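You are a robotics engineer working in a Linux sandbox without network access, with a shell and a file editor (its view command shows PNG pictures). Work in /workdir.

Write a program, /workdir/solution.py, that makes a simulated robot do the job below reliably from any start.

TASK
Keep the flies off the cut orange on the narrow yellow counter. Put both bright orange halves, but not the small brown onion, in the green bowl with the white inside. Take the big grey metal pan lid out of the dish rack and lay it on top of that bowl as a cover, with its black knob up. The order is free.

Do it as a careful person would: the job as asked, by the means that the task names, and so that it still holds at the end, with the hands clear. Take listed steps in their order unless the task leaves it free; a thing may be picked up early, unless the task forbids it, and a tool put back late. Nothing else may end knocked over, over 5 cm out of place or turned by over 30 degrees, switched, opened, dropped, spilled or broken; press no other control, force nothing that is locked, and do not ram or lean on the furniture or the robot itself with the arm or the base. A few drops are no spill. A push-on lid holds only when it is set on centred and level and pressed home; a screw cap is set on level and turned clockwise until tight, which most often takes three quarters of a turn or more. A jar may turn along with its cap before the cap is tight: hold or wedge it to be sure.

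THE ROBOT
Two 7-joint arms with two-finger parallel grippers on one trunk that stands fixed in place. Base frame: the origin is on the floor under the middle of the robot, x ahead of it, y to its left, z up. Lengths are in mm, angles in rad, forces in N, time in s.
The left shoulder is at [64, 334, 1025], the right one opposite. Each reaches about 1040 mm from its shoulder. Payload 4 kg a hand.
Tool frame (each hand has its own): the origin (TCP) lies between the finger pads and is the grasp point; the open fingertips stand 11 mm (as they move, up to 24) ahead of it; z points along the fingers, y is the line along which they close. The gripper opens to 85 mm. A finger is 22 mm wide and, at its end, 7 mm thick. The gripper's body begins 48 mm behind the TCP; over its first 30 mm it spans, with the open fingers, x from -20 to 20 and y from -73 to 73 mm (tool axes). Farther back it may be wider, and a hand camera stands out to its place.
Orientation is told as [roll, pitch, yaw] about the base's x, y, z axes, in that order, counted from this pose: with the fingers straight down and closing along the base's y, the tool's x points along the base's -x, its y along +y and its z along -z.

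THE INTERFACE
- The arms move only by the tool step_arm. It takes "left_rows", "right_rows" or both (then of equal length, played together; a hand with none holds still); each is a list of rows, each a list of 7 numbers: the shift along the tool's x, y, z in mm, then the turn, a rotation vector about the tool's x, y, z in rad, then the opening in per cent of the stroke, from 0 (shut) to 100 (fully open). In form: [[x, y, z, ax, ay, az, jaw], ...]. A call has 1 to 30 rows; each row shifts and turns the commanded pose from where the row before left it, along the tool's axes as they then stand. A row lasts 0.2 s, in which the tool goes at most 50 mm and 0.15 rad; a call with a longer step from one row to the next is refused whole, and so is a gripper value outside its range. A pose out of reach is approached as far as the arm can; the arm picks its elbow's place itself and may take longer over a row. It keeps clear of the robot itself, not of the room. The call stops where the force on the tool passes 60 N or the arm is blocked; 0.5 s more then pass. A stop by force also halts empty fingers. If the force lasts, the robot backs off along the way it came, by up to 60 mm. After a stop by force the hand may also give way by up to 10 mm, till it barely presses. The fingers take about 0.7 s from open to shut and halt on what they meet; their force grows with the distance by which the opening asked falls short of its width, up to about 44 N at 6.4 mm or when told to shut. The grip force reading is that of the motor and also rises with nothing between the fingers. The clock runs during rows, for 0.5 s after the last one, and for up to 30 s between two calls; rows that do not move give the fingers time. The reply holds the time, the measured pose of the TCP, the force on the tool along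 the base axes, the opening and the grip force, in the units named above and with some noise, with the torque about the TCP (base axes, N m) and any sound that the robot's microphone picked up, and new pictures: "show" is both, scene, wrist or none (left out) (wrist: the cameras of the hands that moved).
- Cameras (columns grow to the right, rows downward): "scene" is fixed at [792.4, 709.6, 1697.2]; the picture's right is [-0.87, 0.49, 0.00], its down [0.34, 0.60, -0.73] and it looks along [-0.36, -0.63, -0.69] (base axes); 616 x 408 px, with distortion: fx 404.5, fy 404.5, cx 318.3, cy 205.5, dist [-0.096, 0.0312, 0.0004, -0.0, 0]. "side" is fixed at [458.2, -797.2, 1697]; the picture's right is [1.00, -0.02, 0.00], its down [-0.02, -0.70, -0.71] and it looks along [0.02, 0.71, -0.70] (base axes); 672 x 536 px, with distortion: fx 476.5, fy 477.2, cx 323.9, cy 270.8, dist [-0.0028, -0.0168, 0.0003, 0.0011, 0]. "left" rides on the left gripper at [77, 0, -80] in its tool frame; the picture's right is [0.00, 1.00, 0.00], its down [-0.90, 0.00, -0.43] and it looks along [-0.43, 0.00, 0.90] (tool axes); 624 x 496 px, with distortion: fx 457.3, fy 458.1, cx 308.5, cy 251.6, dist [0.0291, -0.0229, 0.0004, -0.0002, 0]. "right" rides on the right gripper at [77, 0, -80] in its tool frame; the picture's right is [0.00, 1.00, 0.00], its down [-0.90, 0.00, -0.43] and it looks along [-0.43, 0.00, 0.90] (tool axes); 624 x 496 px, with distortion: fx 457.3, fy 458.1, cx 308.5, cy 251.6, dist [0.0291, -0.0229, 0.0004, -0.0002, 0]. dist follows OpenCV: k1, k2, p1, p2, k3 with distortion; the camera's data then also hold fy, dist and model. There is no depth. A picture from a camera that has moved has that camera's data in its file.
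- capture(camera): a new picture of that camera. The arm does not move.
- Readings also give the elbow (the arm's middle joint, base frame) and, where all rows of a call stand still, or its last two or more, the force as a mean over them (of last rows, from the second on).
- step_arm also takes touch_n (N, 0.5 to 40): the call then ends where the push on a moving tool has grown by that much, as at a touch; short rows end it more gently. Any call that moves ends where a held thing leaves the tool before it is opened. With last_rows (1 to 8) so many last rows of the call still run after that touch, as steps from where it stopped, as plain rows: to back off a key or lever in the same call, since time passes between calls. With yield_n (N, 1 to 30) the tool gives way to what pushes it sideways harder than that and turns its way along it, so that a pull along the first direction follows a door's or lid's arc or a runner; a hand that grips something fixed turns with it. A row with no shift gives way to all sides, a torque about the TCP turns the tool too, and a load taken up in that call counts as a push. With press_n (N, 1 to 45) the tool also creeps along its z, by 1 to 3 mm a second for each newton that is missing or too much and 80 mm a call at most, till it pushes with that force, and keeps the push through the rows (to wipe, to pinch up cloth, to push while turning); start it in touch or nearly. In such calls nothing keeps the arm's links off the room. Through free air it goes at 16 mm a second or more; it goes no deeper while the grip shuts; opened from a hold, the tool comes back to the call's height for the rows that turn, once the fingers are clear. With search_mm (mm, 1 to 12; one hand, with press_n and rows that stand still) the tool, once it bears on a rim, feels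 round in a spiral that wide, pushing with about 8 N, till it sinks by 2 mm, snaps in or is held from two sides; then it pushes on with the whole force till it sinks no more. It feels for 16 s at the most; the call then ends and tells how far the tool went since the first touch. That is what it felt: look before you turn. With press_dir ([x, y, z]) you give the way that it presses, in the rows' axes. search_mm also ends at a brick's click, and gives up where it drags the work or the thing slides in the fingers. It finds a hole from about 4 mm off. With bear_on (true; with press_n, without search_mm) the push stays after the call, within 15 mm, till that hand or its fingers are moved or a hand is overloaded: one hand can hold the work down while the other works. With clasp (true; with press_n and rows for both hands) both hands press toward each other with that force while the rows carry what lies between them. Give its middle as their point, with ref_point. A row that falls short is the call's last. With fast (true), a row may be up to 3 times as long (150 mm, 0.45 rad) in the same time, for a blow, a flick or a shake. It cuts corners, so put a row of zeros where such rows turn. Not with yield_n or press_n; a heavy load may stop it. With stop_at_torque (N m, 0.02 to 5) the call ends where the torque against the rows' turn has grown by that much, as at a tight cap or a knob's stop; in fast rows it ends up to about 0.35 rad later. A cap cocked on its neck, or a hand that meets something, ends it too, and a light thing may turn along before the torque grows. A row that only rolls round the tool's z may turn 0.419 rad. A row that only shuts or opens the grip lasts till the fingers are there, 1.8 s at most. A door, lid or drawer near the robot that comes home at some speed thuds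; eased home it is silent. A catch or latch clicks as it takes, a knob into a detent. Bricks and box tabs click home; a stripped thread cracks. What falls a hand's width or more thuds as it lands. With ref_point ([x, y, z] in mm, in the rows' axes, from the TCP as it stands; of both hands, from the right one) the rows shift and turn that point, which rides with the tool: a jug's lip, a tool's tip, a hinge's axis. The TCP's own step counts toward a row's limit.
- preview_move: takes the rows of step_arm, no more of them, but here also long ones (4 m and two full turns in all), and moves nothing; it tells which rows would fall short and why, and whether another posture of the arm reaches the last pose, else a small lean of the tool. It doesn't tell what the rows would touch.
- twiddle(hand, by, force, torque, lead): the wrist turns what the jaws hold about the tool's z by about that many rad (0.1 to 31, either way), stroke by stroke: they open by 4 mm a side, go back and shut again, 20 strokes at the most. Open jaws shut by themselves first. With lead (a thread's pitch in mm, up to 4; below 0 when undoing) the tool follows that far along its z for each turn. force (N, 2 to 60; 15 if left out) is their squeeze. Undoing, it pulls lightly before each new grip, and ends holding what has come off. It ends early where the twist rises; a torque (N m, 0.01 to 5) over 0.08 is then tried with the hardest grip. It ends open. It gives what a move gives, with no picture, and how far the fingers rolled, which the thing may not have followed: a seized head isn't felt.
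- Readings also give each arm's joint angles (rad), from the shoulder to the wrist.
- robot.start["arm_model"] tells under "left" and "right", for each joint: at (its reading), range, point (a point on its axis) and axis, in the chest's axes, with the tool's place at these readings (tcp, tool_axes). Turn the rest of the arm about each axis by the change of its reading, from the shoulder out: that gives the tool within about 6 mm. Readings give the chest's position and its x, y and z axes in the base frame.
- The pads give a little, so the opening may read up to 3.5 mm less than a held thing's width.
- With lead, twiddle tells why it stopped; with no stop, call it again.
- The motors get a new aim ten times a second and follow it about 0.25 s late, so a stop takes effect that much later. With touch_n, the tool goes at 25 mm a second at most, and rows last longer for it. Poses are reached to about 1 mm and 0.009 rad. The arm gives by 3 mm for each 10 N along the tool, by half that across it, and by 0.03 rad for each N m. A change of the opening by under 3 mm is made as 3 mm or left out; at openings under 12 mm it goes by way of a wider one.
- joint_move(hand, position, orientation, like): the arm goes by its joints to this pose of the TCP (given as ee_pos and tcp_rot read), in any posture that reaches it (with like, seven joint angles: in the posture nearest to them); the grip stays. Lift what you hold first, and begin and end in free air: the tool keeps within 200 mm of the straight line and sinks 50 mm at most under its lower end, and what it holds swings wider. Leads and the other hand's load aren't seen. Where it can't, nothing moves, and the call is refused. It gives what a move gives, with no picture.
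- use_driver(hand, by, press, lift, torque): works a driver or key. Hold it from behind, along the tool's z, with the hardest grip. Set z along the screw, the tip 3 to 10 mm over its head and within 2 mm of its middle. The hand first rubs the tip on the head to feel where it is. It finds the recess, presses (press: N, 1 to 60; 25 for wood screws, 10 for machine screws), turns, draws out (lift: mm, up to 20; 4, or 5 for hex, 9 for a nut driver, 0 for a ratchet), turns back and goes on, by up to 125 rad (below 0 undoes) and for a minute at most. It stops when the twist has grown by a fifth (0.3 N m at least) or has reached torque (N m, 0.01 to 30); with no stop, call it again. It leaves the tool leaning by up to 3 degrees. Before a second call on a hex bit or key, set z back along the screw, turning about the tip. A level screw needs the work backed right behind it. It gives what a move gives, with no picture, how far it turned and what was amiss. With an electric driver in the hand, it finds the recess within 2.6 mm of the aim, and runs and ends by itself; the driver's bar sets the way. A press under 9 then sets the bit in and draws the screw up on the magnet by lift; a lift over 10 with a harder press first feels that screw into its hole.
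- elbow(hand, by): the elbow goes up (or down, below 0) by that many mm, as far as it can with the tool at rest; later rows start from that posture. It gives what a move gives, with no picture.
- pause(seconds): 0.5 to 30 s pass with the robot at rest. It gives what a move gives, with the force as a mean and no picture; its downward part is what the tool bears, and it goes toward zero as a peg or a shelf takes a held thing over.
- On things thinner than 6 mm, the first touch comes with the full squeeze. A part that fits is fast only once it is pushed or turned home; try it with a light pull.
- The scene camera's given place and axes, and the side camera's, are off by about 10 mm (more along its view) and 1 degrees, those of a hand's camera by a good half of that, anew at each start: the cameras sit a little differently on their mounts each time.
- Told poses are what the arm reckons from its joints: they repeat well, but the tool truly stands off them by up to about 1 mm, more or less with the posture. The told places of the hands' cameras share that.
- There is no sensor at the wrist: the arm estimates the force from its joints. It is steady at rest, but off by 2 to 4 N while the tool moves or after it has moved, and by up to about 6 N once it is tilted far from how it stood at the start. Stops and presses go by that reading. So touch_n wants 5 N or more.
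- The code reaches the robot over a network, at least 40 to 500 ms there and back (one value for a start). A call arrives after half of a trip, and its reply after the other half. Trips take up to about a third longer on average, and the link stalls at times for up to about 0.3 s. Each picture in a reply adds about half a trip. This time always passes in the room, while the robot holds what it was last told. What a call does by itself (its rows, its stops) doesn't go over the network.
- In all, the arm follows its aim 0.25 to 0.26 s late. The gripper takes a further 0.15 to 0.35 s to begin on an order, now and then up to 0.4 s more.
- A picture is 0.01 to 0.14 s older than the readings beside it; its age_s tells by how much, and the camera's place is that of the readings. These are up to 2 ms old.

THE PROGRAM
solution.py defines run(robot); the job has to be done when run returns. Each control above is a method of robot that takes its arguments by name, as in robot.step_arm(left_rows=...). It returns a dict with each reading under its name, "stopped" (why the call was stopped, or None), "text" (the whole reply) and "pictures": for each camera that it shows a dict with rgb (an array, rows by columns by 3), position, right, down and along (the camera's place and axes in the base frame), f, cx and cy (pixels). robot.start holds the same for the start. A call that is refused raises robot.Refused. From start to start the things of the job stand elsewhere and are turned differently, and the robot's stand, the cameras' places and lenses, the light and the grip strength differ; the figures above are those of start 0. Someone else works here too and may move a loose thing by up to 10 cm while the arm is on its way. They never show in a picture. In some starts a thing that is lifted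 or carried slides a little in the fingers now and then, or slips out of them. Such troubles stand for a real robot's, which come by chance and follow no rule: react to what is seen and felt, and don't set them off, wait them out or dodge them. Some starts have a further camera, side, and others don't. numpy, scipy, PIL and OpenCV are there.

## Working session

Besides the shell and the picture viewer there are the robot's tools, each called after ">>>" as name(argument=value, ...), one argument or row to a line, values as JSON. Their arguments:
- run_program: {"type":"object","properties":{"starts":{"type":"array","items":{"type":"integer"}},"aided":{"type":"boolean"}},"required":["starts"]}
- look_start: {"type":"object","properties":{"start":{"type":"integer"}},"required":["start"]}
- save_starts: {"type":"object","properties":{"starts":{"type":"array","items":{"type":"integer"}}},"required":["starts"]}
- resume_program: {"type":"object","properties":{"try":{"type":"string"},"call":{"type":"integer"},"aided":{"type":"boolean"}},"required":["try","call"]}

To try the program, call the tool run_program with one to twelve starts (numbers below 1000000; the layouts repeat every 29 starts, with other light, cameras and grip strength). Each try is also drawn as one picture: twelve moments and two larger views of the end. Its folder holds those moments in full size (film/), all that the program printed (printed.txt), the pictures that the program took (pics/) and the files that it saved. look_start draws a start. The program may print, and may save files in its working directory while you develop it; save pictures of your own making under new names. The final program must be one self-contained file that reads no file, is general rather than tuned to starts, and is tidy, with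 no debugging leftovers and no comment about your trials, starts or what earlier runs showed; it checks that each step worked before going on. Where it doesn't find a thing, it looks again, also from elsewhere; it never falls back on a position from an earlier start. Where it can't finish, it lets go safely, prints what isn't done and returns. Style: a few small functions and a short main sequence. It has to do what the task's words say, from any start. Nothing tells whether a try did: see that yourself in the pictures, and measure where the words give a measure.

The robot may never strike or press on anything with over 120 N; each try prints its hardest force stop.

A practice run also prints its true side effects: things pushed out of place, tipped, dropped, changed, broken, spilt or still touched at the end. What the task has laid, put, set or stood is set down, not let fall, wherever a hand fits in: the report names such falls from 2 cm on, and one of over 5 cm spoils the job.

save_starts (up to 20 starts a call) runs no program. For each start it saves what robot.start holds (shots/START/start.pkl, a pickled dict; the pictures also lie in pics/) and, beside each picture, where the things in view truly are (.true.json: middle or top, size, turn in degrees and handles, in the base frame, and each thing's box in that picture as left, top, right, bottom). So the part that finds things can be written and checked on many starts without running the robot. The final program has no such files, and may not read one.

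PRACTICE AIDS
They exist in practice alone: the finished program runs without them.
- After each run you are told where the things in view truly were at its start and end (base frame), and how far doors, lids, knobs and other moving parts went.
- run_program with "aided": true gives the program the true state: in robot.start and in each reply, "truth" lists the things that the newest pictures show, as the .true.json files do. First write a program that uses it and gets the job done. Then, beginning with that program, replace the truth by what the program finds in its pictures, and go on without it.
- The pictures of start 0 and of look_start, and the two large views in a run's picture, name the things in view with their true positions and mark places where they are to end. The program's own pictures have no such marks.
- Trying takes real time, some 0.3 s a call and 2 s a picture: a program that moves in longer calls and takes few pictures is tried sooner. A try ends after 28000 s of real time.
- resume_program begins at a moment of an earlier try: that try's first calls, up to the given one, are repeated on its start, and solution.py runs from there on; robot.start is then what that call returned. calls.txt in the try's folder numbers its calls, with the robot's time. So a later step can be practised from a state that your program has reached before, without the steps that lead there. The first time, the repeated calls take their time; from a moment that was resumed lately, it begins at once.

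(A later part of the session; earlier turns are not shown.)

View /workdir/v/m.png

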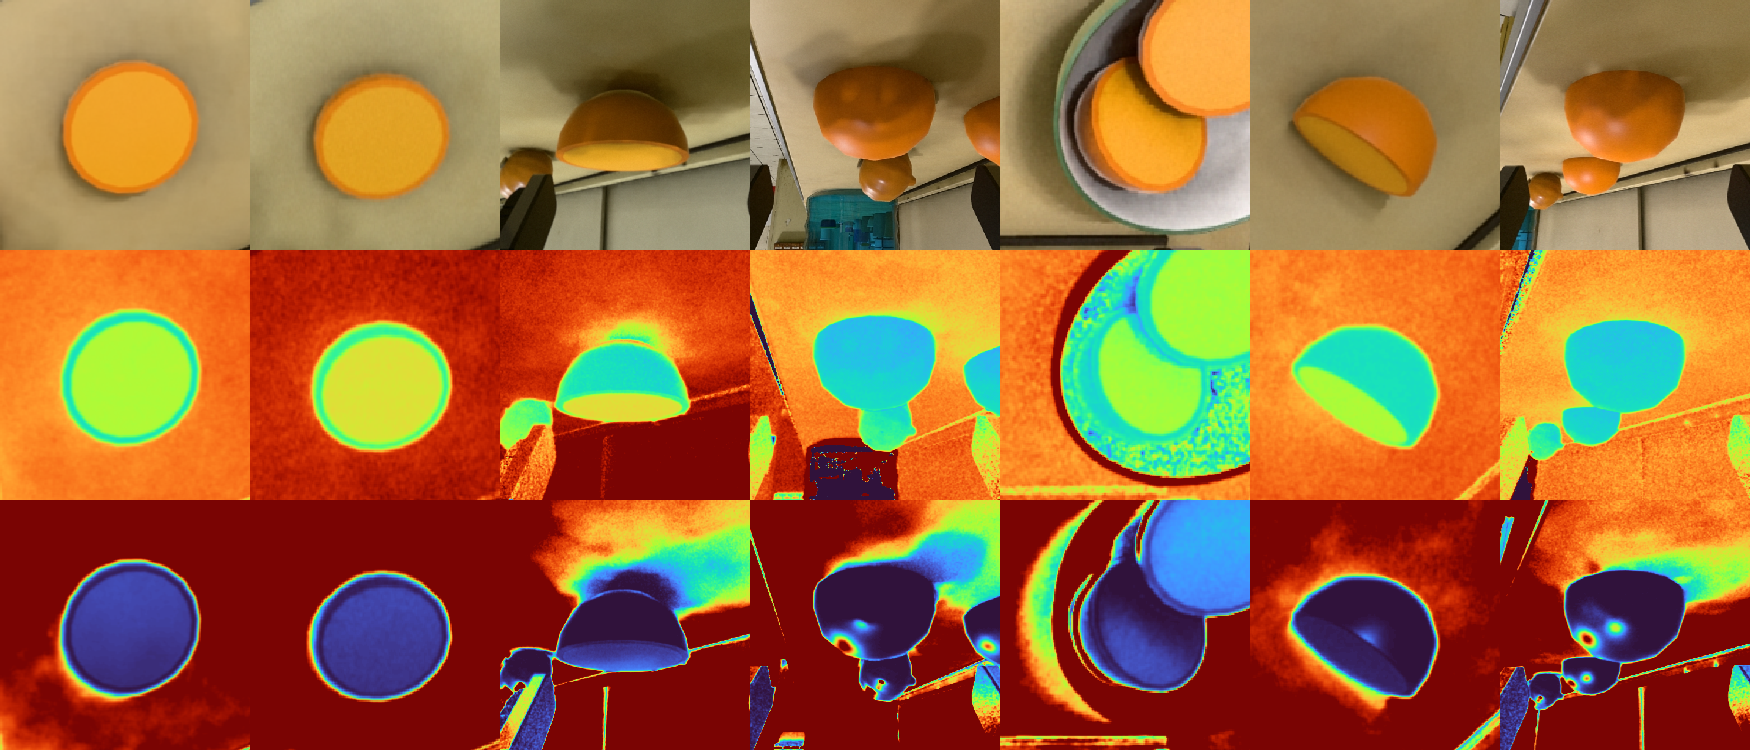

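```bash
cd /workdir && wc -l src/*.py && cat mk.sh && cat src/a_head.py && cat src/d_task.py
```

```text
   83 src/a_head.py
  120 src/aided1.py
  286 src/b_vision.py
  243 src/b_vision_old.py
  145 src/c_motion.py
  240 src/d_task.py
  133 src/motion.py
    6 src/x_lid.py
   66 src/z_debug.py
 1322 total
#!/bin/bash
cd /workdir
if [ "$1" = final ]; then cat src/a_head.py src/b_vision.py src/c_motion.py src/d_task.py | grep -v 'if DEBUG' > solution.py
else cat src/a_head.py src/b_vision.py src/c_motion.py src/d_task.py src/z_debug.py $1 > solution.py; fi
python3 -m py_compile solution.py && wc -l solution.py
"""Turn both orange halves cut side up, nest them in the green bowl and cover it with the pan lid.

Two halves lying on their cut faces stand higher than the bowl's rim, so each is turned over first.
Lengths are in mm, angles in degrees, places in the base frame.
"""
from collections import namedtuple

import cv2
import numpy as np
from scipy.ndimage import gaussian_filter, map_coordinates, maximum_filter
from scipy.optimize import least_squares
from scipy.spatial.transform import Rotation

COUNTER = 895.0
RIM = COUNTER + 61.0
BOWL_R, BOWL_WHITE_R = 75.0, 71.5
HALF_R, FLESH_R = 37.0, 33.0
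ONION_R, ONION_HEIGHT = 28.0, 52.0
KNOB_FACE_R, KNOB_HEIGHT = 12.0, 40.0
OPEN = 85.0
AHEAD, LEFT, UP = np.eye(3)
SHOULDER = {"left": np.array([64.0, 334.0, 1025.0]), "right": np.array([64.0, -334.0, 1025.0])}

# With pitch 0 the fingers point down and the camera is behind them, as seen along the yaw.
# A pitch below 0 swings the fingers along the yaw, one above 0 against it.
Pose = namedtuple("Pose", "pos pitch yaw")
# A half's centre is that of its cut face, and its axis points from there to the top of its dome.
Fruit = namedtuple("Fruit", "kind centre axis seen")
# front and back are the x of the counter's edges, and peel is the orange's hue in the pictures.
Scene = namedtuple("Scene", "bowl fruit front back peel")


class Trouble(Exception):
    """A step did not work."""


def turned(pitch, yaw, roll=0.0):
    return Rotation.from_euler("xyz", [roll, pitch, yaw], degrees=True).as_matrix() @ np.diag([-1.0, 1.0, -1.0])


def heading(degrees):
    return np.array([np.cos(np.radians(degrees)), np.sin(np.radians(degrees)), 0.0])


def bearing(vector):
    return float(np.degrees(np.arctan2(vector[1], vector[0])))


def unit(vectors):
    return vectors / np.linalg.norm(vectors, axis=-1, keepdims=True)


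def at_height(point, z):
    return np.array([point[0], point[1], z])


def apart(p, q):
    return float(np.hypot(p[0] - q[0], p[1] - q[1]))


def tilt(half):
    """0 when it lies on its cut face, 180 when that face is up."""
    return float(np.degrees(np.arccos(np.clip(half.axis[2], -1, 1))))


def extent(ways, axis, radius, dome=True):
    """How far a half ball, or only its flat face, reaches from its centre along these directions."""
    lean = ways @ axis
    return radius * np.sqrt(1.000001 - (np.minimum(lean, 0) if dome else lean) ** 2)


def tip_ahead(width):
    """How far the fingertips stand ahead of the TCP at this opening."""
    return np.sqrt(57.15 ** 2 - (width / 2 - 4.9) ** 2) - 32


def shifted(pose, by):
    return pose._replace(pos=pose.pos + by)


def backed(pose, by):
    """The pose drawn back along the fingers."""
    return shifted(pose, -by * turned(pose.pitch, pose.yaw)[:, 2])


# ---------------------------------------------------------------- the orange

SURVEY = [Pose(np.array([505.0, -130.0, 1170.0]), 0, 0), Pose(np.array([510.0, -370.0, 1170.0]), 0, -28),
          Pose(np.array([490.0, -600.0, 1160.0]), -4, -55)]
WIDER_SURVEY = [Pose(np.array([450.0, 0.0, 1150.0]), 0, 15), Pose(np.array([520.0, -250.0, 1130.0]), 0, -15),
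                Pose(np.array([520.0, -490.0, 1130.0]), 0, -45), Pose(np.array([490.0, -720.0, 1130.0]), -15, -70)]
HOLD = 67.0
TIPS_IN = 14.0
MOST_PITCH = 65.0


def halves(scene, in_bowl):
    found = [f for f in scene.fruit if f.kind == "half" and (apart(f.centre, scene.bowl) < BOWL_R) == in_bowl]
    return sorted(found, key=lambda half: apart(half.centre, scene.bowl))


def survey(arm):
    """Looks along the counter, and again from elsewhere if the bowl or a half is missing."""
    views, scene = [], None
    for poses in (SURVEY, WIDER_SURVEY):
        views += arm.look_from(poses[::-1] if arm.pose.pos[1] < poses[1].pos[1] else poses)
        bowl = find_bowl(views)
        if bowl is not None:
            scene = Scene(bowl, [], *find_counter(views))
            scene = scene._replace(fruit=find_fruit(views, scene))
            arm.lane = (scene.front + scene.back) / 2
            if sum(fruit.kind == "half" and fruit.seen > 0.9 for fruit in scene.fruit) == 2:
                break
    if scene is None:
        raise Trouble("the bowl was not found")
    return scene


def grip_at(half, pitch, yaw):
    """The pose that takes a half across the width of its cut face."""
    tool = turned(pitch, yaw)
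    if tilt(half) < 60:
        return Pose(half.centre - 2 * heading(yaw) - tool @ [11 if pitch else 0, 0, tip_ahead(HOLD)], pitch, yaw)
    return Pose(half.centre + tool[:, 2] * (TIPS_IN - tip_ahead(HOLD)), pitch, yaw)


def take(arm, half, grips, scene):
    """Takes the half with the best of these grips and lifts it. Returns it as it lies in the tool's axes."""
    def above(pose):
        return shifted(backed(pose, 60), 50 * UP)

    things = obstacles(scene, but=half)[apart(half.centre, scene.bowl) < BOWL_R:]
    grip = best_pose(arm, [(cost, grip_at(half, pitch, yaw)) for cost, pitch, yaw in grips], things, scene.back, above)
    arm.move(*arm.route(above(grip)), backed(grip, 60))
    again = min(find_fruit([arm.look()], scene), key=lambda fruit: apart(fruit.centre, half.centre), default=None)
    if again is None or apart(again.centre, half.centre) > 15:
        raise Trouble("the half is no longer where it was seen")
    alike = again.kind == "half" and abs(tilt(again) - tilt(half)) < 20
    moved = at_height(again.centre - half.centre, 0) * alike
    if arm.feel_to(shifted(grip, moved)) > 10:
        raise Trouble("the fingers met something on the way to the half")
    for width in (64, 61, 58):
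        arm.set_jaws(width)
        if arm.squeeze > 12 or arm.squeeze < 2:
            break
    if not arm.holds():
        raise Trouble("the fingers closed on nothing")
    arm.taken_at = arm.pose
    held = half._replace(centre=arm.tool.T @ (half.centre + moved - arm.pose.pos), axis=arm.tool.T @ half.axis)
    arm.move(shifted(arm.pose, 70 * UP), step=15)
    return held


def release(arm, width):
    """Opens the fingers and draws them clear."""
    arm.taken_at = None
    arm.set_jaws(width)
    arm.move(shifted(backed(arm.pose, 35), 10 * UP), step=8)
    arm.jaws = OPEN
    arm.move(shifted(backed(arm.pose, 30), 60 * UP), step=25)


def turn_over(arm, half, scene):
    """Swings a half toward cut side up and lets go of it on a free spot, where it rolls onto its dome."""
    if 25 < tilt(half) < 155:
        grips = [(abs(off) + abs(pitch) / 5, pitch, bearing(half.axis) + off) for pitch in (0, -30) for off in (0, -10, 10, -20, 20)]
    else:
        pitches = (0,) if apart(half.centre, scene.bowl) < BOWL_R else (-42, -35) if tilt(half) < 90 else (-25,)
        grips = [(pitch / 2, pitch, yaw) for pitch in pitches for yaw in range(0, 360, 10)]
    held = take(arm, half, grips, scene)
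    pitch = min(MOST_PITCH, arm.pose.pitch + 180 - tilt(half))
    things, options = obstacles(scene, but=half), []
    for y in half.centre[1] + np.arange(-400, 401, 25):
        rest = np.array([arm.lane - 5, y, COUNTER + HALF_R + 2])
        for yaw in range(0, 360, 15):
            face = rest - heading(yaw) * (30 if tilt(half) < 90 else 0)
            room = min(apart(spot, top) - radius - HALF_R for top, radius in things for spot in (rest, face))
            far = max(apart(rest, SHOULDER[arm.hand]) - 580, 0) + max(y - max(scene.bowl[1], -150), 0) * 5
            options.append((apart(rest, half.centre) / 30 + max(35 - room, 0) * 2 + far / 5,
                            Pose(face - turned(pitch, yaw) @ held.centre, pitch, yaw)))
    goal = best_pose(arm, options, things, scene.back, lambda pose: shifted(pose, 50 * UP))
    arm.move(*arm.route(shifted(goal, 50 * UP)), shifted(goal, 25 * UP), step=20)
    arm.feel_to(goal)
    release(arm, OPEN)


def put_in_bowl(arm, half, scene):
    """Sets a half in cut side up: the first to one side, the second opposite, over the first one's edge."""
    def above(pose):
        return pose._replace(pos=at_height(pose.pos, RIM + 55))

    held = take(arm, half, [(0, 0, yaw) for yaw in range(0, 360, 10)], scene)
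    first = halves(scene, in_bowl=True)
    if first:
        way = bearing(scene.bowl - first[0].centre)
        places = [(cost, 31 * heading(way) + (COUNTER + 57 - RIM) * UP, way + turn)
                  for cost, turn in ((0, 0), (5, 180), (8, -15), (8, 15))]
    else:
        places = [(0, 25 * heading(yaw) + (COUNTER + 46 - RIM) * UP, yaw) for yaw in range(0, 360, 10)]
    bowl = scene.bowl
    for _ in range(4):
        options = [(cost, Pose(bowl + place - turned(0, yaw) @ held.centre, 0, yaw)) for cost, place, yaw in places]
        goal = best_pose(arm, options, [], scene.back, above)
        arm.travel(above(goal), step=25)
        seen = find_bowl([arm.look()])
        if seen is None:
            seen = find_bowl(arm.look_from([shifted(arm.pose, 110 * UP - 40 * AHEAD)]))
        if seen is None:
            break
        if apart(seen, bowl) < 8:
            goal = shifted(goal, seen - bowl)
            arm.move(shifted(goal, 30 * UP), step=15)
            arm.feel_to(goal)
            return release(arm, 77)
        bowl = seen
    raise Trouble("the bowl is no longer where it was seen")


def recover(arm):
    """Sets down what the hand still holds, where it was taken, and draws the hand back."""
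    try:
        if arm.taken_at and arm.holds():
            arm.travel(shifted(arm.taken_at, 70 * UP), step=20)
            arm.feel_to(arm.taken_at)
    except Trouble as trouble:
        print("Could not take it back:", trouble)
        arm.feel_to(arm.pose._replace(pos=at_height(arm.pose.pos, COUNTER + 30)))
    arm.taken_at = None
    arm.set_jaws(OPEN)
    clear = shifted(backed(arm.pose, 30), UP * max(RIM + 110 - arm.pose.pos[2], 0))
    arm.play(arm.rows([clear], 20, 5))


def fill_bowl(arm):
    """Works till both halves lie low in the bowl. Returns the scene then, or None if that fails."""
    for _ in range(14):
        try:
            scene = survey(arm)
            inside, outside = halves(scene, in_bowl=True), halves(scene, in_bowl=False)
            askew = [half for half in inside if tilt(half) < 120]
            if askew:
                turn_over(arm, askew[0], scene)
            elif len(inside) >= 2:
                return scene
            elif not outside:
                raise Trouble("a half was not found")
            elif tilt(outside[0]) > 155 and apart(outside[0].centre, SHOULDER[arm.hand]) < 660:
                put_in_bowl(arm, outside[0], scene)
            else:
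                turn_over(arm, outside[0], scene)
        except Trouble as trouble:
            print("Trying again:", trouble)
            recover(arm)
    return None


# ---------------------------------------------------------------- the lid

KNOB_AXIS = np.array([-np.cos(np.radians(15)), 0.0, -np.sin(np.radians(15))])
KNOB_IN_HAND = np.array([0.0, 0.0, 15.5])
RACK_VIEWS = [Pose(np.array([450.0, y, 1100.0]), -40, -8) for y in (385.0, 440.0, 495.0)]


def knob_pose(knob, pitch, yaw):
    return Pose(knob - turned(pitch, yaw) @ KNOB_IN_HAND, pitch, yaw)


def take_lid(arm):
    """Takes the lid by its knob and lifts it clear of the rack."""
    arm.home()
    views = arm.look_from(RACK_VIEWS)
    knob = find_knob(views, np.array([610.0, 430.0, 1030.0]), KNOB_AXIS, (200, 70, 80))
    if knob is None:
        raise Trouble("the lid's knob was not found")
    views = arm.look_from([Pose(knob + [-70, y, 30], -40, -5) for y in (45, -30)])
    knob = find_knob(views, knob, KNOB_AXIS, (20, 20, 24))
    if knob is None:
        raise Trouble("the lid's knob was not found again")
    grip = knob_pose(knob, -40, 0)
    arm.jaws = 50
    arm.move(backed(grip, 70), backed(grip, 35), step=20)
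    if arm.feel_to(grip) > 6:
        raise Trouble("the fingers met something on the way to the knob")
    arm.set_jaws(0)
    if not 24 < arm.width < 31:
        raise Trouble("the fingers missed the knob")
    arm.lane = knob[0] - 70
    arm.move(shifted(grip, [-5, 0, 20]), step=5)
    arm.move(shifted(grip, [-40, 0, 150]), step=20)


def lay_lid(left, right, scene):
    """Lays the lid on the bowl while the other hand's camera watches the bowl."""
    def over(bowl, height):
        return knob_pose(bowl + UP * (KNOB_HEIGHT + height), 60, bearing(bowl - SHOULDER["left"]) + 205)

    bowl = scene.bowl
    right.travel(Pose(bowl - 215 * heading(70) + 160 * UP, -22, 70))
    left.move(*left.route(over(bowl, 150)._replace(pos=np.array([left.lane, left.pose.pos[1] - 150, 1160]))), step=25)
    left.travel(over(bowl, 120), step=25)
    seen = find_bowl([right.look()])
    left.move(over(bowl, 60), step=15)
    seen = find_bowl([right.look()])
    left.move(over(bowl, 25), step=10)
    left.feel_to(over(bowl, -10), 10)
    print('knob height', (left.pose.pos + left.tool @ KNOB_IN_HAND)[2] - RIM)
    release(left, 52)
    left.look()
    right.look()
    left.look_from([shifted(left.pose, 70 * left.tool[:, 1])])
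    right.look_from([Pose(bowl - 200 * heading(way) + 50 * UP, -42, way) for way in (100, 40)])


def run(robot):
    left, right = Arm(robot, "left"), Arm(robot, "right")
    left.home()
    right.home()
    scene = fill_bowl(right)
    if scene is None:
        print("Not done: the halves are not both in the bowl.")
        return
    take_lid(left)
    lay_lid(left, right, scene)
```

```bash
cd /workdir && cat src/b_vision.py
```

```text
# ---------------------------------------------------------------- seeing

class View:
    """A hand camera's picture. mount is the camera's true shift (tool axes) and roll."""

    def __init__(self, picture, tcp, tool, width, mount=np.zeros(4)):
        self.picture, self.tcp, self.tool, self.width = picture, tcp, tool, width
        self.rgb = picture["rgb"].astype(np.float32)
        self.origin = np.array(picture["position"], float) + tool @ mount[:3]
        self.axes = (np.column_stack([picture[name] for name in ("right", "down", "along")])
                     @ Rotation.from_rotvec([0, 0, mount[3]]).as_matrix())
        self.focal = np.array([picture["f"], picture.get("fy", picture["f"])], float)
        self.middle = np.array([picture["cx"], picture["cy"]], float)
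        self.dist = np.array(picture.get("dist", np.zeros(5)), float)
        self.free = self.unhidden()

    def mounted(self, mount):
        return View(self.picture, self.tcp, self.tool, self.width, mount)

    def project(self, points):
        local = (points - self.origin) @ self.axes
        flat = local[..., :2] / np.maximum(local[..., 2:], 1.0)
        r2 = np.minimum((flat ** 2).sum(-1, keepdims=True), 1.2)
        k1, k2, p1, p2, k3 = self.dist
        skew = np.array([p2, p1])
        bent = flat * (1 + k1 * r2 + k2 * r2 ** 2 + k3 * r2 ** 3 + 2 * np.clip(flat, -1, 1) @ skew[:, None]) + r2 * skew
        return bent * self.focal + self.middle

    def rays(self, pixels):
        flat = ((np.reshape(pixels, (-1, 1, 2)) - self.middle) / self.focal).astype(float)
        flat = cv2.undistortPoints(flat, np.eye(3), self.dist)[:, 0]
        return unit(np.column_stack([flat, np.ones(len(flat))]) @ self.axes.T)

    def on_level(self, pixels, z):
        rays = self.rays(pixels)
        return self.origin + rays * (z - self.origin[2]) / np.minimum(rays[:, 2:], -1e-3)

    def unhidden(self):
        """The pixels that the fingers leave free."""
        free = np.zeros(self.rgb.shape[:2], np.uint8)
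        free[3:-3, 3:-3] = 1
        inner, tip = self.width / 2 - 1.5, tip_ahead(self.width) + 1.5
        corners = np.array([(x, inner + y, z) for x, y, z in (
            (12.5, 0, tip), (-12.5, 0, tip), (12.5, 10, tip), (15, 22, tip - 18), (20, 36, -48), (-20, -8, -48))])
        for side in (-1, 1):
            pixels = self.project(self.tcp + corners * [1, side, 1] @ self.tool.T)
            cv2.fillConvexPoly(free, cv2.convexHull(np.round(pixels).astype(np.int32)), 0)
        return free

    def sample(self, points):
        """The colours at a grid of points, and which of them are in sight."""
        pixels = self.project(points).astype(np.float32)
        return (cv2.remap(self.rgb, pixels, None, cv2.INTER_LINEAR),
                cv2.erode(cv2.remap(self.free, pixels, None, cv2.INTER_NEAREST), np.ones((7, 7), np.uint8)))

    def from_above(self, z):
        """The level z as a map of 1 mm cells, rows along x: colours, what is in sight, its first corner."""
        corner = np.array([350.0, round(self.tcp[1]) - 400.0, z])
        x, y = np.mgrid[0:500, 0:800]
        return *self.sample(corner + np.dstack([x, y, 0 * x])), corner


def finger_edges(view):
    """Pixels on the outline of the open fingers, and the outward normals there."""
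    points, ways = [], []
    for side in (-1, 1):
        for start, end, count in (((11, 5, 7.3), (11, 0.5, 7.3), 10), ((7, -0.8, 8.1), (-5, -0.8, 8.1), 10),
                                  ((-8.8, -0.8, 3), (-8.8, -0.8, -14), 12), ((11, 6.9, 0), (11, 6.9, 5), 4)):
            line = (np.linspace(start, end, count) + [0, view.width / 2, 0]) * [1, side, 1]
            points += list(view.tcp + line @ view.tool.T)
            ways += [view.tool @ unit(line[0] - line[-1]) * side] * count
    pixels = view.project(np.array(points))
    along = unit(view.project(np.array(points) + 0.1 * np.array(ways)) - pixels)
    return pixels, along[:, ::-1] * [1, -1]


def find_mount(views):
    """How the camera truly sits on the hand, from where the open fingers show in its pictures."""
    grey = gaussian_filter(np.max([view.rgb.mean(2) for view in views], 0), 1.0)

    def contrast(pixels, normals, image):
        outside, inside = (map_coordinates(image, np.moveaxis(pixels + k * normals, -1, 0)[::-1], order=1, mode="nearest")
                           for k in (0.5, -0.5))
        return outside - inside

    def misfit(mount):
        return ((finger_edges(views[0].mounted(mount))[0] - found) * normals).sum(1) * sharp

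    found, normals = finger_edges(views[0])
    shifts = np.mgrid[-70:71, -70:71].reshape(2, -1).T
    fingers = np.split(np.arange(len(found)), 2)
    fits = [np.clip(contrast(found[finger] + shifts[:, None], 4 * normals[finger], np.log(grey + 20)), -0.4, 0.4)
            .sum(1).reshape(141, 141) for finger in fingers]
    for finger, fit, other in zip(fingers, fits, fits[::-1]):
        found[finger] += shifts[(fit + maximum_filter(other.max(0), 25)).argmax()]
    sharp = 1
    mount = least_squares(misfit, np.zeros(4)).x
    for reach in (5, 3):
        pixels, normals = finger_edges(views[0].mounted(mount))
        steps = np.arange(-reach, reach + 0.1, 0.25)[:, None]
        strength = contrast(pixels[:, None] + normals[:, None] * steps, normals[:, None], grey)
        found, sharp = pixels + normals * steps[strength.argmax(1)], strength.max(1) > 4
        mount = least_squares(misfit, mount, loss="cauchy", f_scale=0.7).x
    return mount


def find_counter(views):
    """The x of the yellow top's front edge and of the dark rail at its back."""
    maps = [view.from_above(COUNTER) for view in views]
    colours, seen = (np.hstack([one[k] for one in maps]) for k in (0, 1))
    yellow = [np.median((row[:, 1] - row[:, 2])[ok > 0]) if ok.sum() > 100 else 0 for row, ok in zip(colours, seen)]
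    bare = np.flatnonzero(np.pad(yellow < 0.5 * np.percentile(yellow, 80), 1, constant_values=True))
    return maps[0][2][0] + bare[np.diff(bare).argmax():][:2]


def ring_votes(slope, radius, blur):
    """For each cell, how well the slopes on a circle around it point outward."""
    reach = int(radius + 3 * blur)
    cells = np.dstack(np.mgrid[-reach:reach + 1, -reach:reach + 1]).astype(np.float32)
    away = np.linalg.norm(cells, axis=2)
    ring = np.exp(-((away - radius) / blur) ** 2)
    ring /= ring.sum() * np.maximum(away, 1)
    return sum(cv2.filter2D(slope[..., k], -1, ring * cells[..., k], borderType=cv2.BORDER_CONSTANT) for k in (0, 1))


def fit_rim(view):
    """The circle where a white inside meets a green rim: the share of it that shows, and its middle."""
    colours, seen, corner = view.from_above(RIM)
    red, green, blue = cv2.GaussianBlur(colours, (0, 0), 0.8).transpose(2, 0, 1) + 15
    greenish = cv2.dilate(np.clip(np.log(green / np.maximum(red, blue)) / 0.12, 0, 1), np.ones((5, 5), np.uint8))
    slope = -np.dstack(np.gradient(np.log(red)))
    slope *= (greenish * seen / np.maximum(np.linalg.norm(slope, axis=2), 0.08))[..., None]
    middle = np.array(np.unravel_index(ring_votes(slope, BOWL_WHITE_R, 2).argmax(), seen.shape), float)
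    spokes = np.array([heading(angle)[:2] for angle in range(0, 360, 3)])
    radii = BOWL_WHITE_R + np.arange(-5, 5.1, 0.25)
    cells = (middle + spokes[:, None] * radii[:, None]).transpose(2, 0, 1)
    drop = -np.gradient(map_coordinates(red, cells, order=1, mode="nearest"), axis=1)
    on_rim = sum(map_coordinates(slope[..., k], cells, order=1) * spokes[:, k:k + 1] for k in (0, 1)).max(1) > 0.7
    if not on_rim.any():
        return 0.0, None
    rim = (middle + spokes * radii[drop.argmax(1), None])[on_rim]
    fit = least_squares(lambda c: np.linalg.norm(rim - c, axis=1) - BOWL_WHITE_R, middle, loss="cauchy")
    return (np.abs(fit.fun) < 2).sum() / len(spokes), corner + np.append(fit.x, 0)


def find_bowl(views):
    """The middle of the bowl's rim, or None."""
    share, middle = max(map(fit_rim, views), key=lambda rim: rim[0])
    return middle if share > 0.25 else None


def find_knob(views, near, axis, reach):
    """The knob whose black face, square to this axis, the views agree on; None if there is none.

    It is sought within reach of near: across the robot, square to that, and along the axis.
    """
    def votes(points):
        agreed = 1
        for view in views:
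            colours, seen = view.sample(points)
            light = cv2.GaussianBlur(colours.max(2), (0, 0), 0.6)
            slope = np.dstack(np.gradient(np.log(light + 12)))
            slope *= (seen / np.maximum(np.linalg.norm(slope, axis=2), 0.1))[..., None]
            dark = np.clip(1.6 - cv2.blur(light, (15, 15)) / 70, 0, 1)
            agreed = agreed * np.maximum(ring_votes(slope, KNOB_FACE_R, 1.6) * dark, 0.1)
        return agreed ** (1 / len(views))

    for (across, upward, deep), step in ((reach, 4), ((5, 5, 6), 1)):
        a, b = np.mgrid[-across - 22:across + 23, -upward - 22:upward + 23]
        plane = near + a[..., None] * LEFT + b[..., None] * np.cross(axis, LEFT)
        planes = [plane + depth * axis for depth in range(-deep, deep + 1, step)]
        scores = np.array([votes(points) for points in planes])
        k, i, j = np.unravel_index(scores.argmax(), scores.shape)
        near = planes[k][i, j]
    print('      knob', np.round(near - 3.5 * axis, 1), scores.max().round(2)) if DEBUG else 0
    return near - 3.5 * axis if scores.max() > 0.35 else None


def shades(view):
    """Brightness, paleness and hue, in linear light, where white glints leave the hue unchanged."""
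    red, green, blue = cv2.GaussianBlur((view.rgb / 255) ** 2.2, (0, 0), 0.8).transpose(2, 0, 1)
    return red, blue / (red + 1e-4), (green - blue) / np.maximum(red - blue, 1e-3)


def find_peel(views):
    """The hue of orange peel in these pictures, or None if they show too little of it."""
    bright, pale, hue = np.hstack([shades(view) for view in views])
    peel = hue[(bright > 0.1) & (pale < 0.05) & (hue > 0.15) & (hue < 0.36)]
    return np.percentile(peel, 35) if len(peel) > 2000 else None


def filled(mask, least):
    mask = cv2.morphologyEx(mask.astype(np.uint8), cv2.MORPH_OPEN, np.ones((3, 3), np.uint8))
    outlines = cv2.findContours(mask, cv2.RETR_EXTERNAL, cv2.CHAIN_APPROX_NONE)[0]
    return cv2.drawContours(0 * mask, [o for o in outlines if cv2.contourArea(o) > least], -1, 1, -1)


def tangents(view, mask, where):
    """The rays along a mask's outline, and the outward normals of the planes that touch it there."""
    down, right = np.gradient(cv2.GaussianBlur(mask.astype(np.float32), (0, 0), 2.5))
    border = mask - cv2.erode(mask, cv2.getStructuringElement(cv2.MORPH_CROSS, (3, 3)))
    v, u = np.nonzero(border * where * (np.hypot(down, right) > 0.08))
    if not len(u):
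        return np.zeros((0, 3)), np.zeros((0, 3))
    outward = -unit(np.column_stack([right[v, u], down[v, u]]))
    pixels = np.column_stack([u, v]) + 0.5 * outward
    rays = view.rays(pixels)
    return rays, unit(np.cross(view.rays(pixels + outward[:, ::-1] * [-1, 1]), rays))


def fit_fruit(view, pixel, peel, flesh, brown, in_bowl):
    """The onion or the posed half that best explains the outlines around this pixel, or None."""
    start = view.on_level(pixel, COUNTER + 25)[0]
    sight = start - view.origin
    scale = view.focal[0] / np.linalg.norm(sight)

    def near(rays, normals, outward):
        aside = np.linalg.norm(np.cross(rays, sight), axis=1)
        return normals[(aside < 1.6 * HALF_R) & (normals @ sight < -outward * aside)]

    def pose(kind, x):
        if kind == "tilted":
            return at_height(x, COUNTER + x[4]), Rotation.from_rotvec([x[2], x[3], 0]).apply(-UP)
        return at_height(x, COUNTER + (ONION_HEIGHT / 2 if kind == "onion" else 1)), UP

    def misfit(x, kind):
        centre, axis = pose(kind, x)
        gaps = [outer @ (centre - view.origin) + (ONION_R if kind == "onion" else extent(outer, axis, HALF_R))]
        if kind != "tilted":
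            return np.concatenate(gaps + [np.full(len(inner), 4.0)])
        gaps.append(inner @ (centre - view.origin) + extent(inner, axis, FLESH_R, dome=False))
        gaps.append(np.full(8, (x[4] - 49) / 12) if in_bowl else np.full(50, x[4] - extent(-UP, axis, HALF_R) - 1))
        return np.concatenate(gaps)

    def cost(fit, kind):
        doubt = 0.6 * ((kind == "onion") != brown)
        if kind == "tilted":
            axis = pose(kind, fit.x)[1]
            facing = axis @ unit(sight)
            possible = (facing > -0.3 if len(inner) > 50 * scale else facing < 0.35) and (in_bowl or axis[2] < 0.2)
            doubt += 0.12 + 0.1 * min(1 + axis[2], 0.3) if possible else np.inf
        return fit.cost + doubt * len(outer)

    outer, inner = near(*peel, 0.5), near(*flesh, 0.1)
    if len(outer) < 60 * scale:
        return None
    leans = [(0, 0)] + [heading(angle)[:2] * lean for angle in range(0, 360, 90) for lean in (0.5, 1.3)]
    guesses = [("onion", start[:2]), ("dome up", start[:2])] + [("tilted", [*start[:2], *lean, 40]) for lean in leans]
    fits = [(least_squares(misfit, x, args=(kind,), loss="cauchy", f_scale=0.8, max_nfev=40), kind) for kind, x in guesses]
    print('      fruit', np.round(start), brown, len(outer), len(inner), [(k[0], round(cost(f, k) / len(outer), 2)) for f, k in fits[:2]], round(min(cost(f, k) for f, k in fits[2:]) / len(outer), 2)) if DEBUG > 1 else 0
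    fit, kind = min(fits, key=lambda pair: cost(*pair))
    if (np.abs(fit.fun[:len(outer)]) < 2.5).sum() < 55 * scale:
        return None
    centre, axis = pose(kind, fit.x)
    ring = view.project(centre) + [heading(angle)[:2] * scale * (HALF_R + 4) for angle in range(0, 360, 10)]
    seen = map_coordinates(view.free, ring.T[::-1], order=0).mean() - 0.2 * unit(sight)[2]
    return Fruit("onion" if kind == "onion" else "half", centre, axis, seen)


def fruit_in(view, scene):
    """The onion and the orange halves on the counter or in the bowl, as far as this view shows them."""
    bright, pale, hue = shades(view)
    hue = hue / scene.peel  # about 1.3 on the onion, 1.7 on the flesh and 2.4 on the counter
    skin = (hue < 1.47) & (pale < 0.3) & (bright > 0.015)
    cut = filled((hue >= 1.47) & (hue < 2.05) & (pale < 0.07) & (bright > 0.1), 100)
    body = filled(skin | (cut > 0), 300)
    peel = tangents(view, body, view.free)
    flesh = tangents(view, cut, view.free * cv2.dilate(np.uint8(skin & (hue < 1.33)), np.ones((7, 7), np.uint8)))
    depth = cv2.distanceTransform(body, cv2.DIST_L2, 5)
    while depth.max() > 10:
        v, u = map(int, np.unravel_index(depth.argmax(), depth.shape))
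        core = hue[cv2.circle(0 * body, (u, v), int(0.8 * depth[v, u]), 1, -1) > 0]
        cv2.circle(depth, (u, v), int(1.6 * depth[v, u]), 0, -1)
        spot = view.on_level((u, v), COUNTER + 30)[0]
        if scene.front - 10 < spot[0] < scene.back + 10:
            brown = np.mean((core > 1.14) & (core < 1.47)) > 0.6
            yield fit_fruit(view, (u, v), peel, flesh, brown, apart(spot, scene.bowl) < BOWL_R)


def find_fruit(views, scene):
    """All fruit in these views; of two sightings of the same thing the fuller one is kept."""
    kept = []
    for fruit in sorted((f for view in views for f in fruit_in(view, scene) if f), key=lambda f: -f.seen):
        if all(apart(fruit.centre, other.centre) > 32 for other in kept):
            kept.append(fruit)
    return kept
```

```bash
cd /workdir && cat src/c_motion.py && cat src/z_debug.py && cat src/x_lid.py && cat lg.sh
```

```text
# ---------------------------------------------------------------- moving

# The open hand as balls: x, y, z in the tool's axes, and the radius.
HAND = np.array([(x, side * y, z, r) for side in (-1, 1) for x, y, z, r in (
    (-6, 46, 6, 6), (6, 46, 6, 6), (0, 50, -8, 11), (0, 55, -24, 14), (0, 58, -48, 18), (0, 25, -68, 24),
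    (58, 28, -135, 22))] + [(80, 0, -88, 17), (-47, 0, -85, 16), (-47, 0, -110, 16)]
    + [(0, 0, z, 42) for z in range(-110, -320, -40)], float)


class Arm:
    """One arm. lane is the x at which it has room to turn its hand around."""

    def __init__(self, robot, hand):
        self.robot, self.hand = robot, hand
        self.side = 1 if hand == "left" else -1
        self.jaws, self.lane, self.mount, self.taken_at = OPEN, 500.0, None, None
        self.read(robot.start)

    def read(self, reply):
        roll, pitch, yaw = np.degrees(reply[self.hand + "_tcp_rot"])
        self.pose = Pose(np.array(reply[self.hand + "_ee_pos"], float), pitch, yaw)
        self.tool = turned(pitch, yaw, roll)
        self.width, self.squeeze = reply[self.hand + "_width"], reply[self.hand + "_grip_force"]
        return reply

    def holds(self):
        return self.squeeze > 3 and self.width > self.jaws + 1

    def twist(self, pose):
        """The yaw counted from the middle of the wrist's range, whose ends lie at plus and minus 180."""
        return (pose.yaw - bearing(pose.pos - SHOULDER[self.hand])) % 360 - 180

    def swing(self, start, goal):
        """The change of yaw from start to goal that stays within the wrist's range."""
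        shoulder = SHOULDER[self.hand]
        return self.twist(goal) - self.twist(start) + bearing(goal.pos - shoulder) - bearing(start.pos - shoulder)

    def route(self, goal):
        """The poses on the way to goal: a wide turn is made in the lane, with the fingers pointing down."""
        if abs(self.swing(self.pose, goal)) < 60:
            return [goal]
        middle = (self.pose.pos + goal.pos) / 2
        middle[0] = min(middle[0], self.lane)
        ends = [Pose(middle, 0, end.yaw + bearing(middle - SHOULDER[self.hand]) - bearing(end.pos - SHOULDER[self.hand]))
                for end in (self.pose, goal)]
        return ends + [goal]

    def rows(self, poses, step, turn):
        rows, start, tool = [], self.pose, self.tool
        for goal in poses:
            shift, angles = goal.pos - start.pos, np.array([goal.pitch - start.pitch, self.swing(start, goal)])
            count = int(max(np.linalg.norm(shift) / step, np.linalg.norm(angles) / turn)) + 1
            for k in range(1, count + 1):
                new = turned(*([start.pitch, start.yaw] + angles * k / count))
                turning = Rotation.from_matrix(tool.T @ new).as_rotvec()
                rows.append([*(tool.T @ shift / count).tolist(), *turning.tolist(), self.jaws / OPEN * 100])
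                tool = new
            start = goal
        return rows

    def play(self, rows, **options):
        for first in range(0, len(rows), 30):
            reply = self.read(self.robot.step_arm(**{self.hand + "_rows": rows[first:first + 30]}, **options))
            if reply["stopped"]:
                return reply["stopped"]
        return None

    def reaches(self, poses):
        reply = self.robot.preview_move(**{self.hand + "_rows": self.rows(poses, 300, 35)})
        return not reply.get(self.hand + " hand would fall short")

    def move(self, *poses, step=35):
        stopped = self.play(self.rows(poses, step, 7.5))
        goal = poses[-1]
        askew = Rotation.from_matrix(self.tool.T @ turned(goal.pitch, goal.yaw)).magnitude()
        if stopped or np.linalg.norm(self.pose.pos - goal.pos) > 8 or askew > 0.1:
            raise Trouble(stopped or f"the {self.hand} hand fell short")

    def travel(self, goal, step=35):
        self.move(*self.route(goal), step=step)

    def feel_to(self, goal, force=8):
        """Moves slowly till it is there or touches something; tells how far it stayed short."""
        self.play(self.rows([goal], 5, 2), touch_n=force)
        return float(np.linalg.norm(self.pose.pos - goal.pos))

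    def set_jaws(self, width):
        self.jaws = width
        self.play([[0, 0, 0, 0, 0, 0, width / OPEN * 100]] * 3)

    def home(self):
        self.read(self.robot.joint_move(hand=self.hand, position=[400.0, self.side * 334.0, 1200.0],
                                        orientation=[0.0, 0.0, -0.6], like=[0, 0.1, 0, 1.3, 0, 1.8, 2.55 * -self.side]))

    def look(self):
        picture = self.robot.capture(camera=self.hand)["pictures"][self.hand]
        return View(picture, self.pose.pos, self.tool, self.width, np.zeros(4) if self.mount is None else self.mount)

    def look_from(self, poses):
        """Pictures from those of the poses that are in reach. The first lot also settles the camera's mount."""
        views = []
        for pose in poses:
            if self.reaches(self.route(pose)):
                self.travel(pose, step=45)
                views.append(self.look())
        if not views:
            raise Trouble("no place to look from is in reach")
        if self.mount is None:
            self.mount = find_mount(views)
        return [view.mounted(self.mount) for view in views]


def obstacles(scene, but=None):
    """The things on the counter as upright cylinders: the middle of the top, and the radius."""
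    things = [(scene.bowl, BOWL_R)]
    for fruit in scene.fruit:
        if fruit is not but:
            things.append((fruit.centre + UP * extent(UP, fruit.axis, HALF_R), HALF_R))
    return things


def clearance(pose, things, wall):
    """The least gap between the hand and these things or the wall behind the counter."""
    balls = pose.pos + HAND[:, :3] @ turned(pose.pitch, pose.yaw).T
    gaps = np.where(balls[:, 2] > COUNTER + 20, wall + 20, wall) - balls[:, 0]
    for top, radius in things:
        aside = np.linalg.norm(balls[:, :2] - top[:2], axis=1) - radius
        gaps = np.minimum(gaps, np.hypot(np.maximum(aside, 0), np.maximum(balls[:, 2] - top[2], 0)))
    return (gaps - HAND[:, 3]).min()


def best_pose(arm, options, things, wall, above):
    """Of these pairs of cost and pose, a cheap one that leaves room and is reached by way of above(pose)."""
    def worth(cost, pose):
        outward = abs(arm.twist(pose)) if pose.pitch < 0 else 180 - abs(arm.twist(pose))
        awkward = max(abs(arm.twist(pose)) - 155, 0) + (max(abs(outward - 115) - 25, 0) if abs(pose.pitch) > 15 else 0)
        room = min(clearance(backed(pose, by), things, wall) for by in (0, 30, 60))
        return min(room, 20) + 5 * min(room, 0) - cost - awkward - abs(arm.swing(arm.pose, pose)) / 40

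    for _, pose in sorted(options, key=lambda option: -worth(*option))[:30]:
        if clearance(pose, things, wall) > -6 and arm.reaches(arm.route(above(pose)) + [pose]):
            return pose
    raise Trouble("no pose with room for the hand is in reach")


# ---- practice logging
import pickle, sys, traceback
DEBUG = 1
_log = open('log.txt', 'w')
def print(*a):
    _log.write(' '.join(map(str, a)) + '\n'); _log.flush()
_S = dict(n=0, truth={}, last='', t=0)
def _truth(reply):
    T = [t for t in reply.get('truth', []) or [] if t['name'] in ('orange half', 'enamel bowl', 'pan lid', 'onion')]
    s = ' | '.join(f"{t['name'][:4]} {[int(v) for v in t['centre']]} t{t['tilt']}" for t in sorted(T, key=lambda t: (t['name'], -t['centre'][1])))
    if s and s != _S['last']:
        print('     T', s); _S['last'] = s
def _caller():
    return next((f.name for f in reversed(traceback.extract_stack()[:-2]) if f.name not in ('look_from', '<listcomp>', '_look', 'look')), '')
_read0 = Arm.read
def _read(self, reply):
    _S['reply'] = reply; _S['t'] = reply.get('clock', 0)
    return _read0(self, reply)
Arm.read = _read
_play0 = Arm.play
def _play(self, rows, **o):
    st = _play0(self, rows, **o); r = _S['reply']; h = self.hand
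    print(f" {h[0]} {len(rows):2d}{'t' if o else ' '} {np.round(self.pose.pos).astype(int).tolist()} p{self.pose.pitch:.0f} y{self.pose.yaw:.0f} w{self.width}/{self.jaws:.0f} g{self.squeeze} F{np.round(r[h+'_wrist_force']).astype(int).tolist()} q{np.round(r[h+'_joint angles'],1).tolist()} t{r['clock']:.0f}".replace(', ', ','), (st or '')[:90])
    _truth(r)
    return st
Arm.play = _play
_reach0 = Arm.reaches
def _reach(self, poses):
    ok = _reach0(self, poses)
    if not ok: print('   unreachable', np.round(poses[-1].pos), round(poses[-1].pitch), round(poses[-1].yaw))
    return ok
Arm.reaches = _reach
def _look(self):
    r = self.robot.capture(camera=self.hand); _S['n'] += 1
    m = np.zeros(4) if self.mount is None else self.mount
    name = f"p{_S['n']:02d}_{_caller()}{'_left' if self.hand == 'left' else ''}"
    pickle.dump(dict(pictures=r['pictures'], truth=r.get('truth', []), width=self.width, tcp=self.pose.pos, rot=self.tool, mount=m), open(name + '.pkl', 'wb'))
    print('   look', name); _truth(r)
    return View(r['pictures'][self.hand], self.pose.pos, self.tool, self.width, m)
Arm.look = _look
def _wrap(name, fmt):
    f = globals()[name]
    def g(*a, **k):
        out = f(*a, **k); print('  ', name, fmt(out, *a)); return out
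    globals()[name] = g
def _fr(f): return f"{f.kind[0]} {np.round(f.centre + (18.5 * f.axis if f.kind == 'half' else 0)).astype(int).tolist()} t{tilt(f):.0f} s{f.seen:.2f}"
_wrap('find_fruit', lambda out, *a: ' | '.join(map(_fr, out)))
_wrap('find_bowl', lambda out, *a: None if out is None else np.round(out[:2], 1))
_wrap('find_counter', lambda out, *a: out)
_wrap('find_mount', lambda out, *a: np.round(out, 3))
_wrap('best_pose', lambda p, arm, opts, things, wall, above: f"{np.round(p.pos)} p{p.pitch:.0f} y{p.yaw:.0f} clear {clearance(p, things, wall):.0f}")
for _n in ('turn_over', 'put_in_bowl', 'recover', 'take_lid', 'lay_lid'):
    def _mk(n, f):
        def g(*a, **k):
            print('==', n, _S['t']); return f(*a, **k)
        return g
    globals()[_n] = _mk(_n, globals()[_n])
_run0 = run
def run(robot):
    try:
        _run0(robot)
    except Exception:
        print(traceback.format_exc())
    print('END', _S['t'])
def _run0(robot):
    left, right = Arm(robot, "left"), Arm(robot, "right")
    left.home(); right.home()
    scene = survey(right)
    take_lid(left)
    lay_lid(left, right, scene)
#!/bin/bash
# lg.sh run from_t to_t : compact log
awk -v a=$2 -v b=$3 '{ if (match($0,/ t[0-9]+ ( |s|$)/) && $0 ~ /^ [lr] /) {t=substr($0,RSTART+2,RLENGTH-3)+0} ; if ($0 ~ /^==/) t=$3+0; if (t>=a && t<=b) print }' runs/$1/log.txt | grep -v -E "look p..*survey|find_counter|find_mount|p-?[04] y(0|-0|-28|-55) w85" | sed -E 's/ \| pan +\[[0-9]+, [0-9]+, 1030\] t105//; s/onio \[[^]]*\] t0 \| //; s/, /,/g; s/ q\[[^]]*\]//; s/stopped in row/row/; s/\((right|left) hand\): //' | cut -c1-${4:-135}
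```

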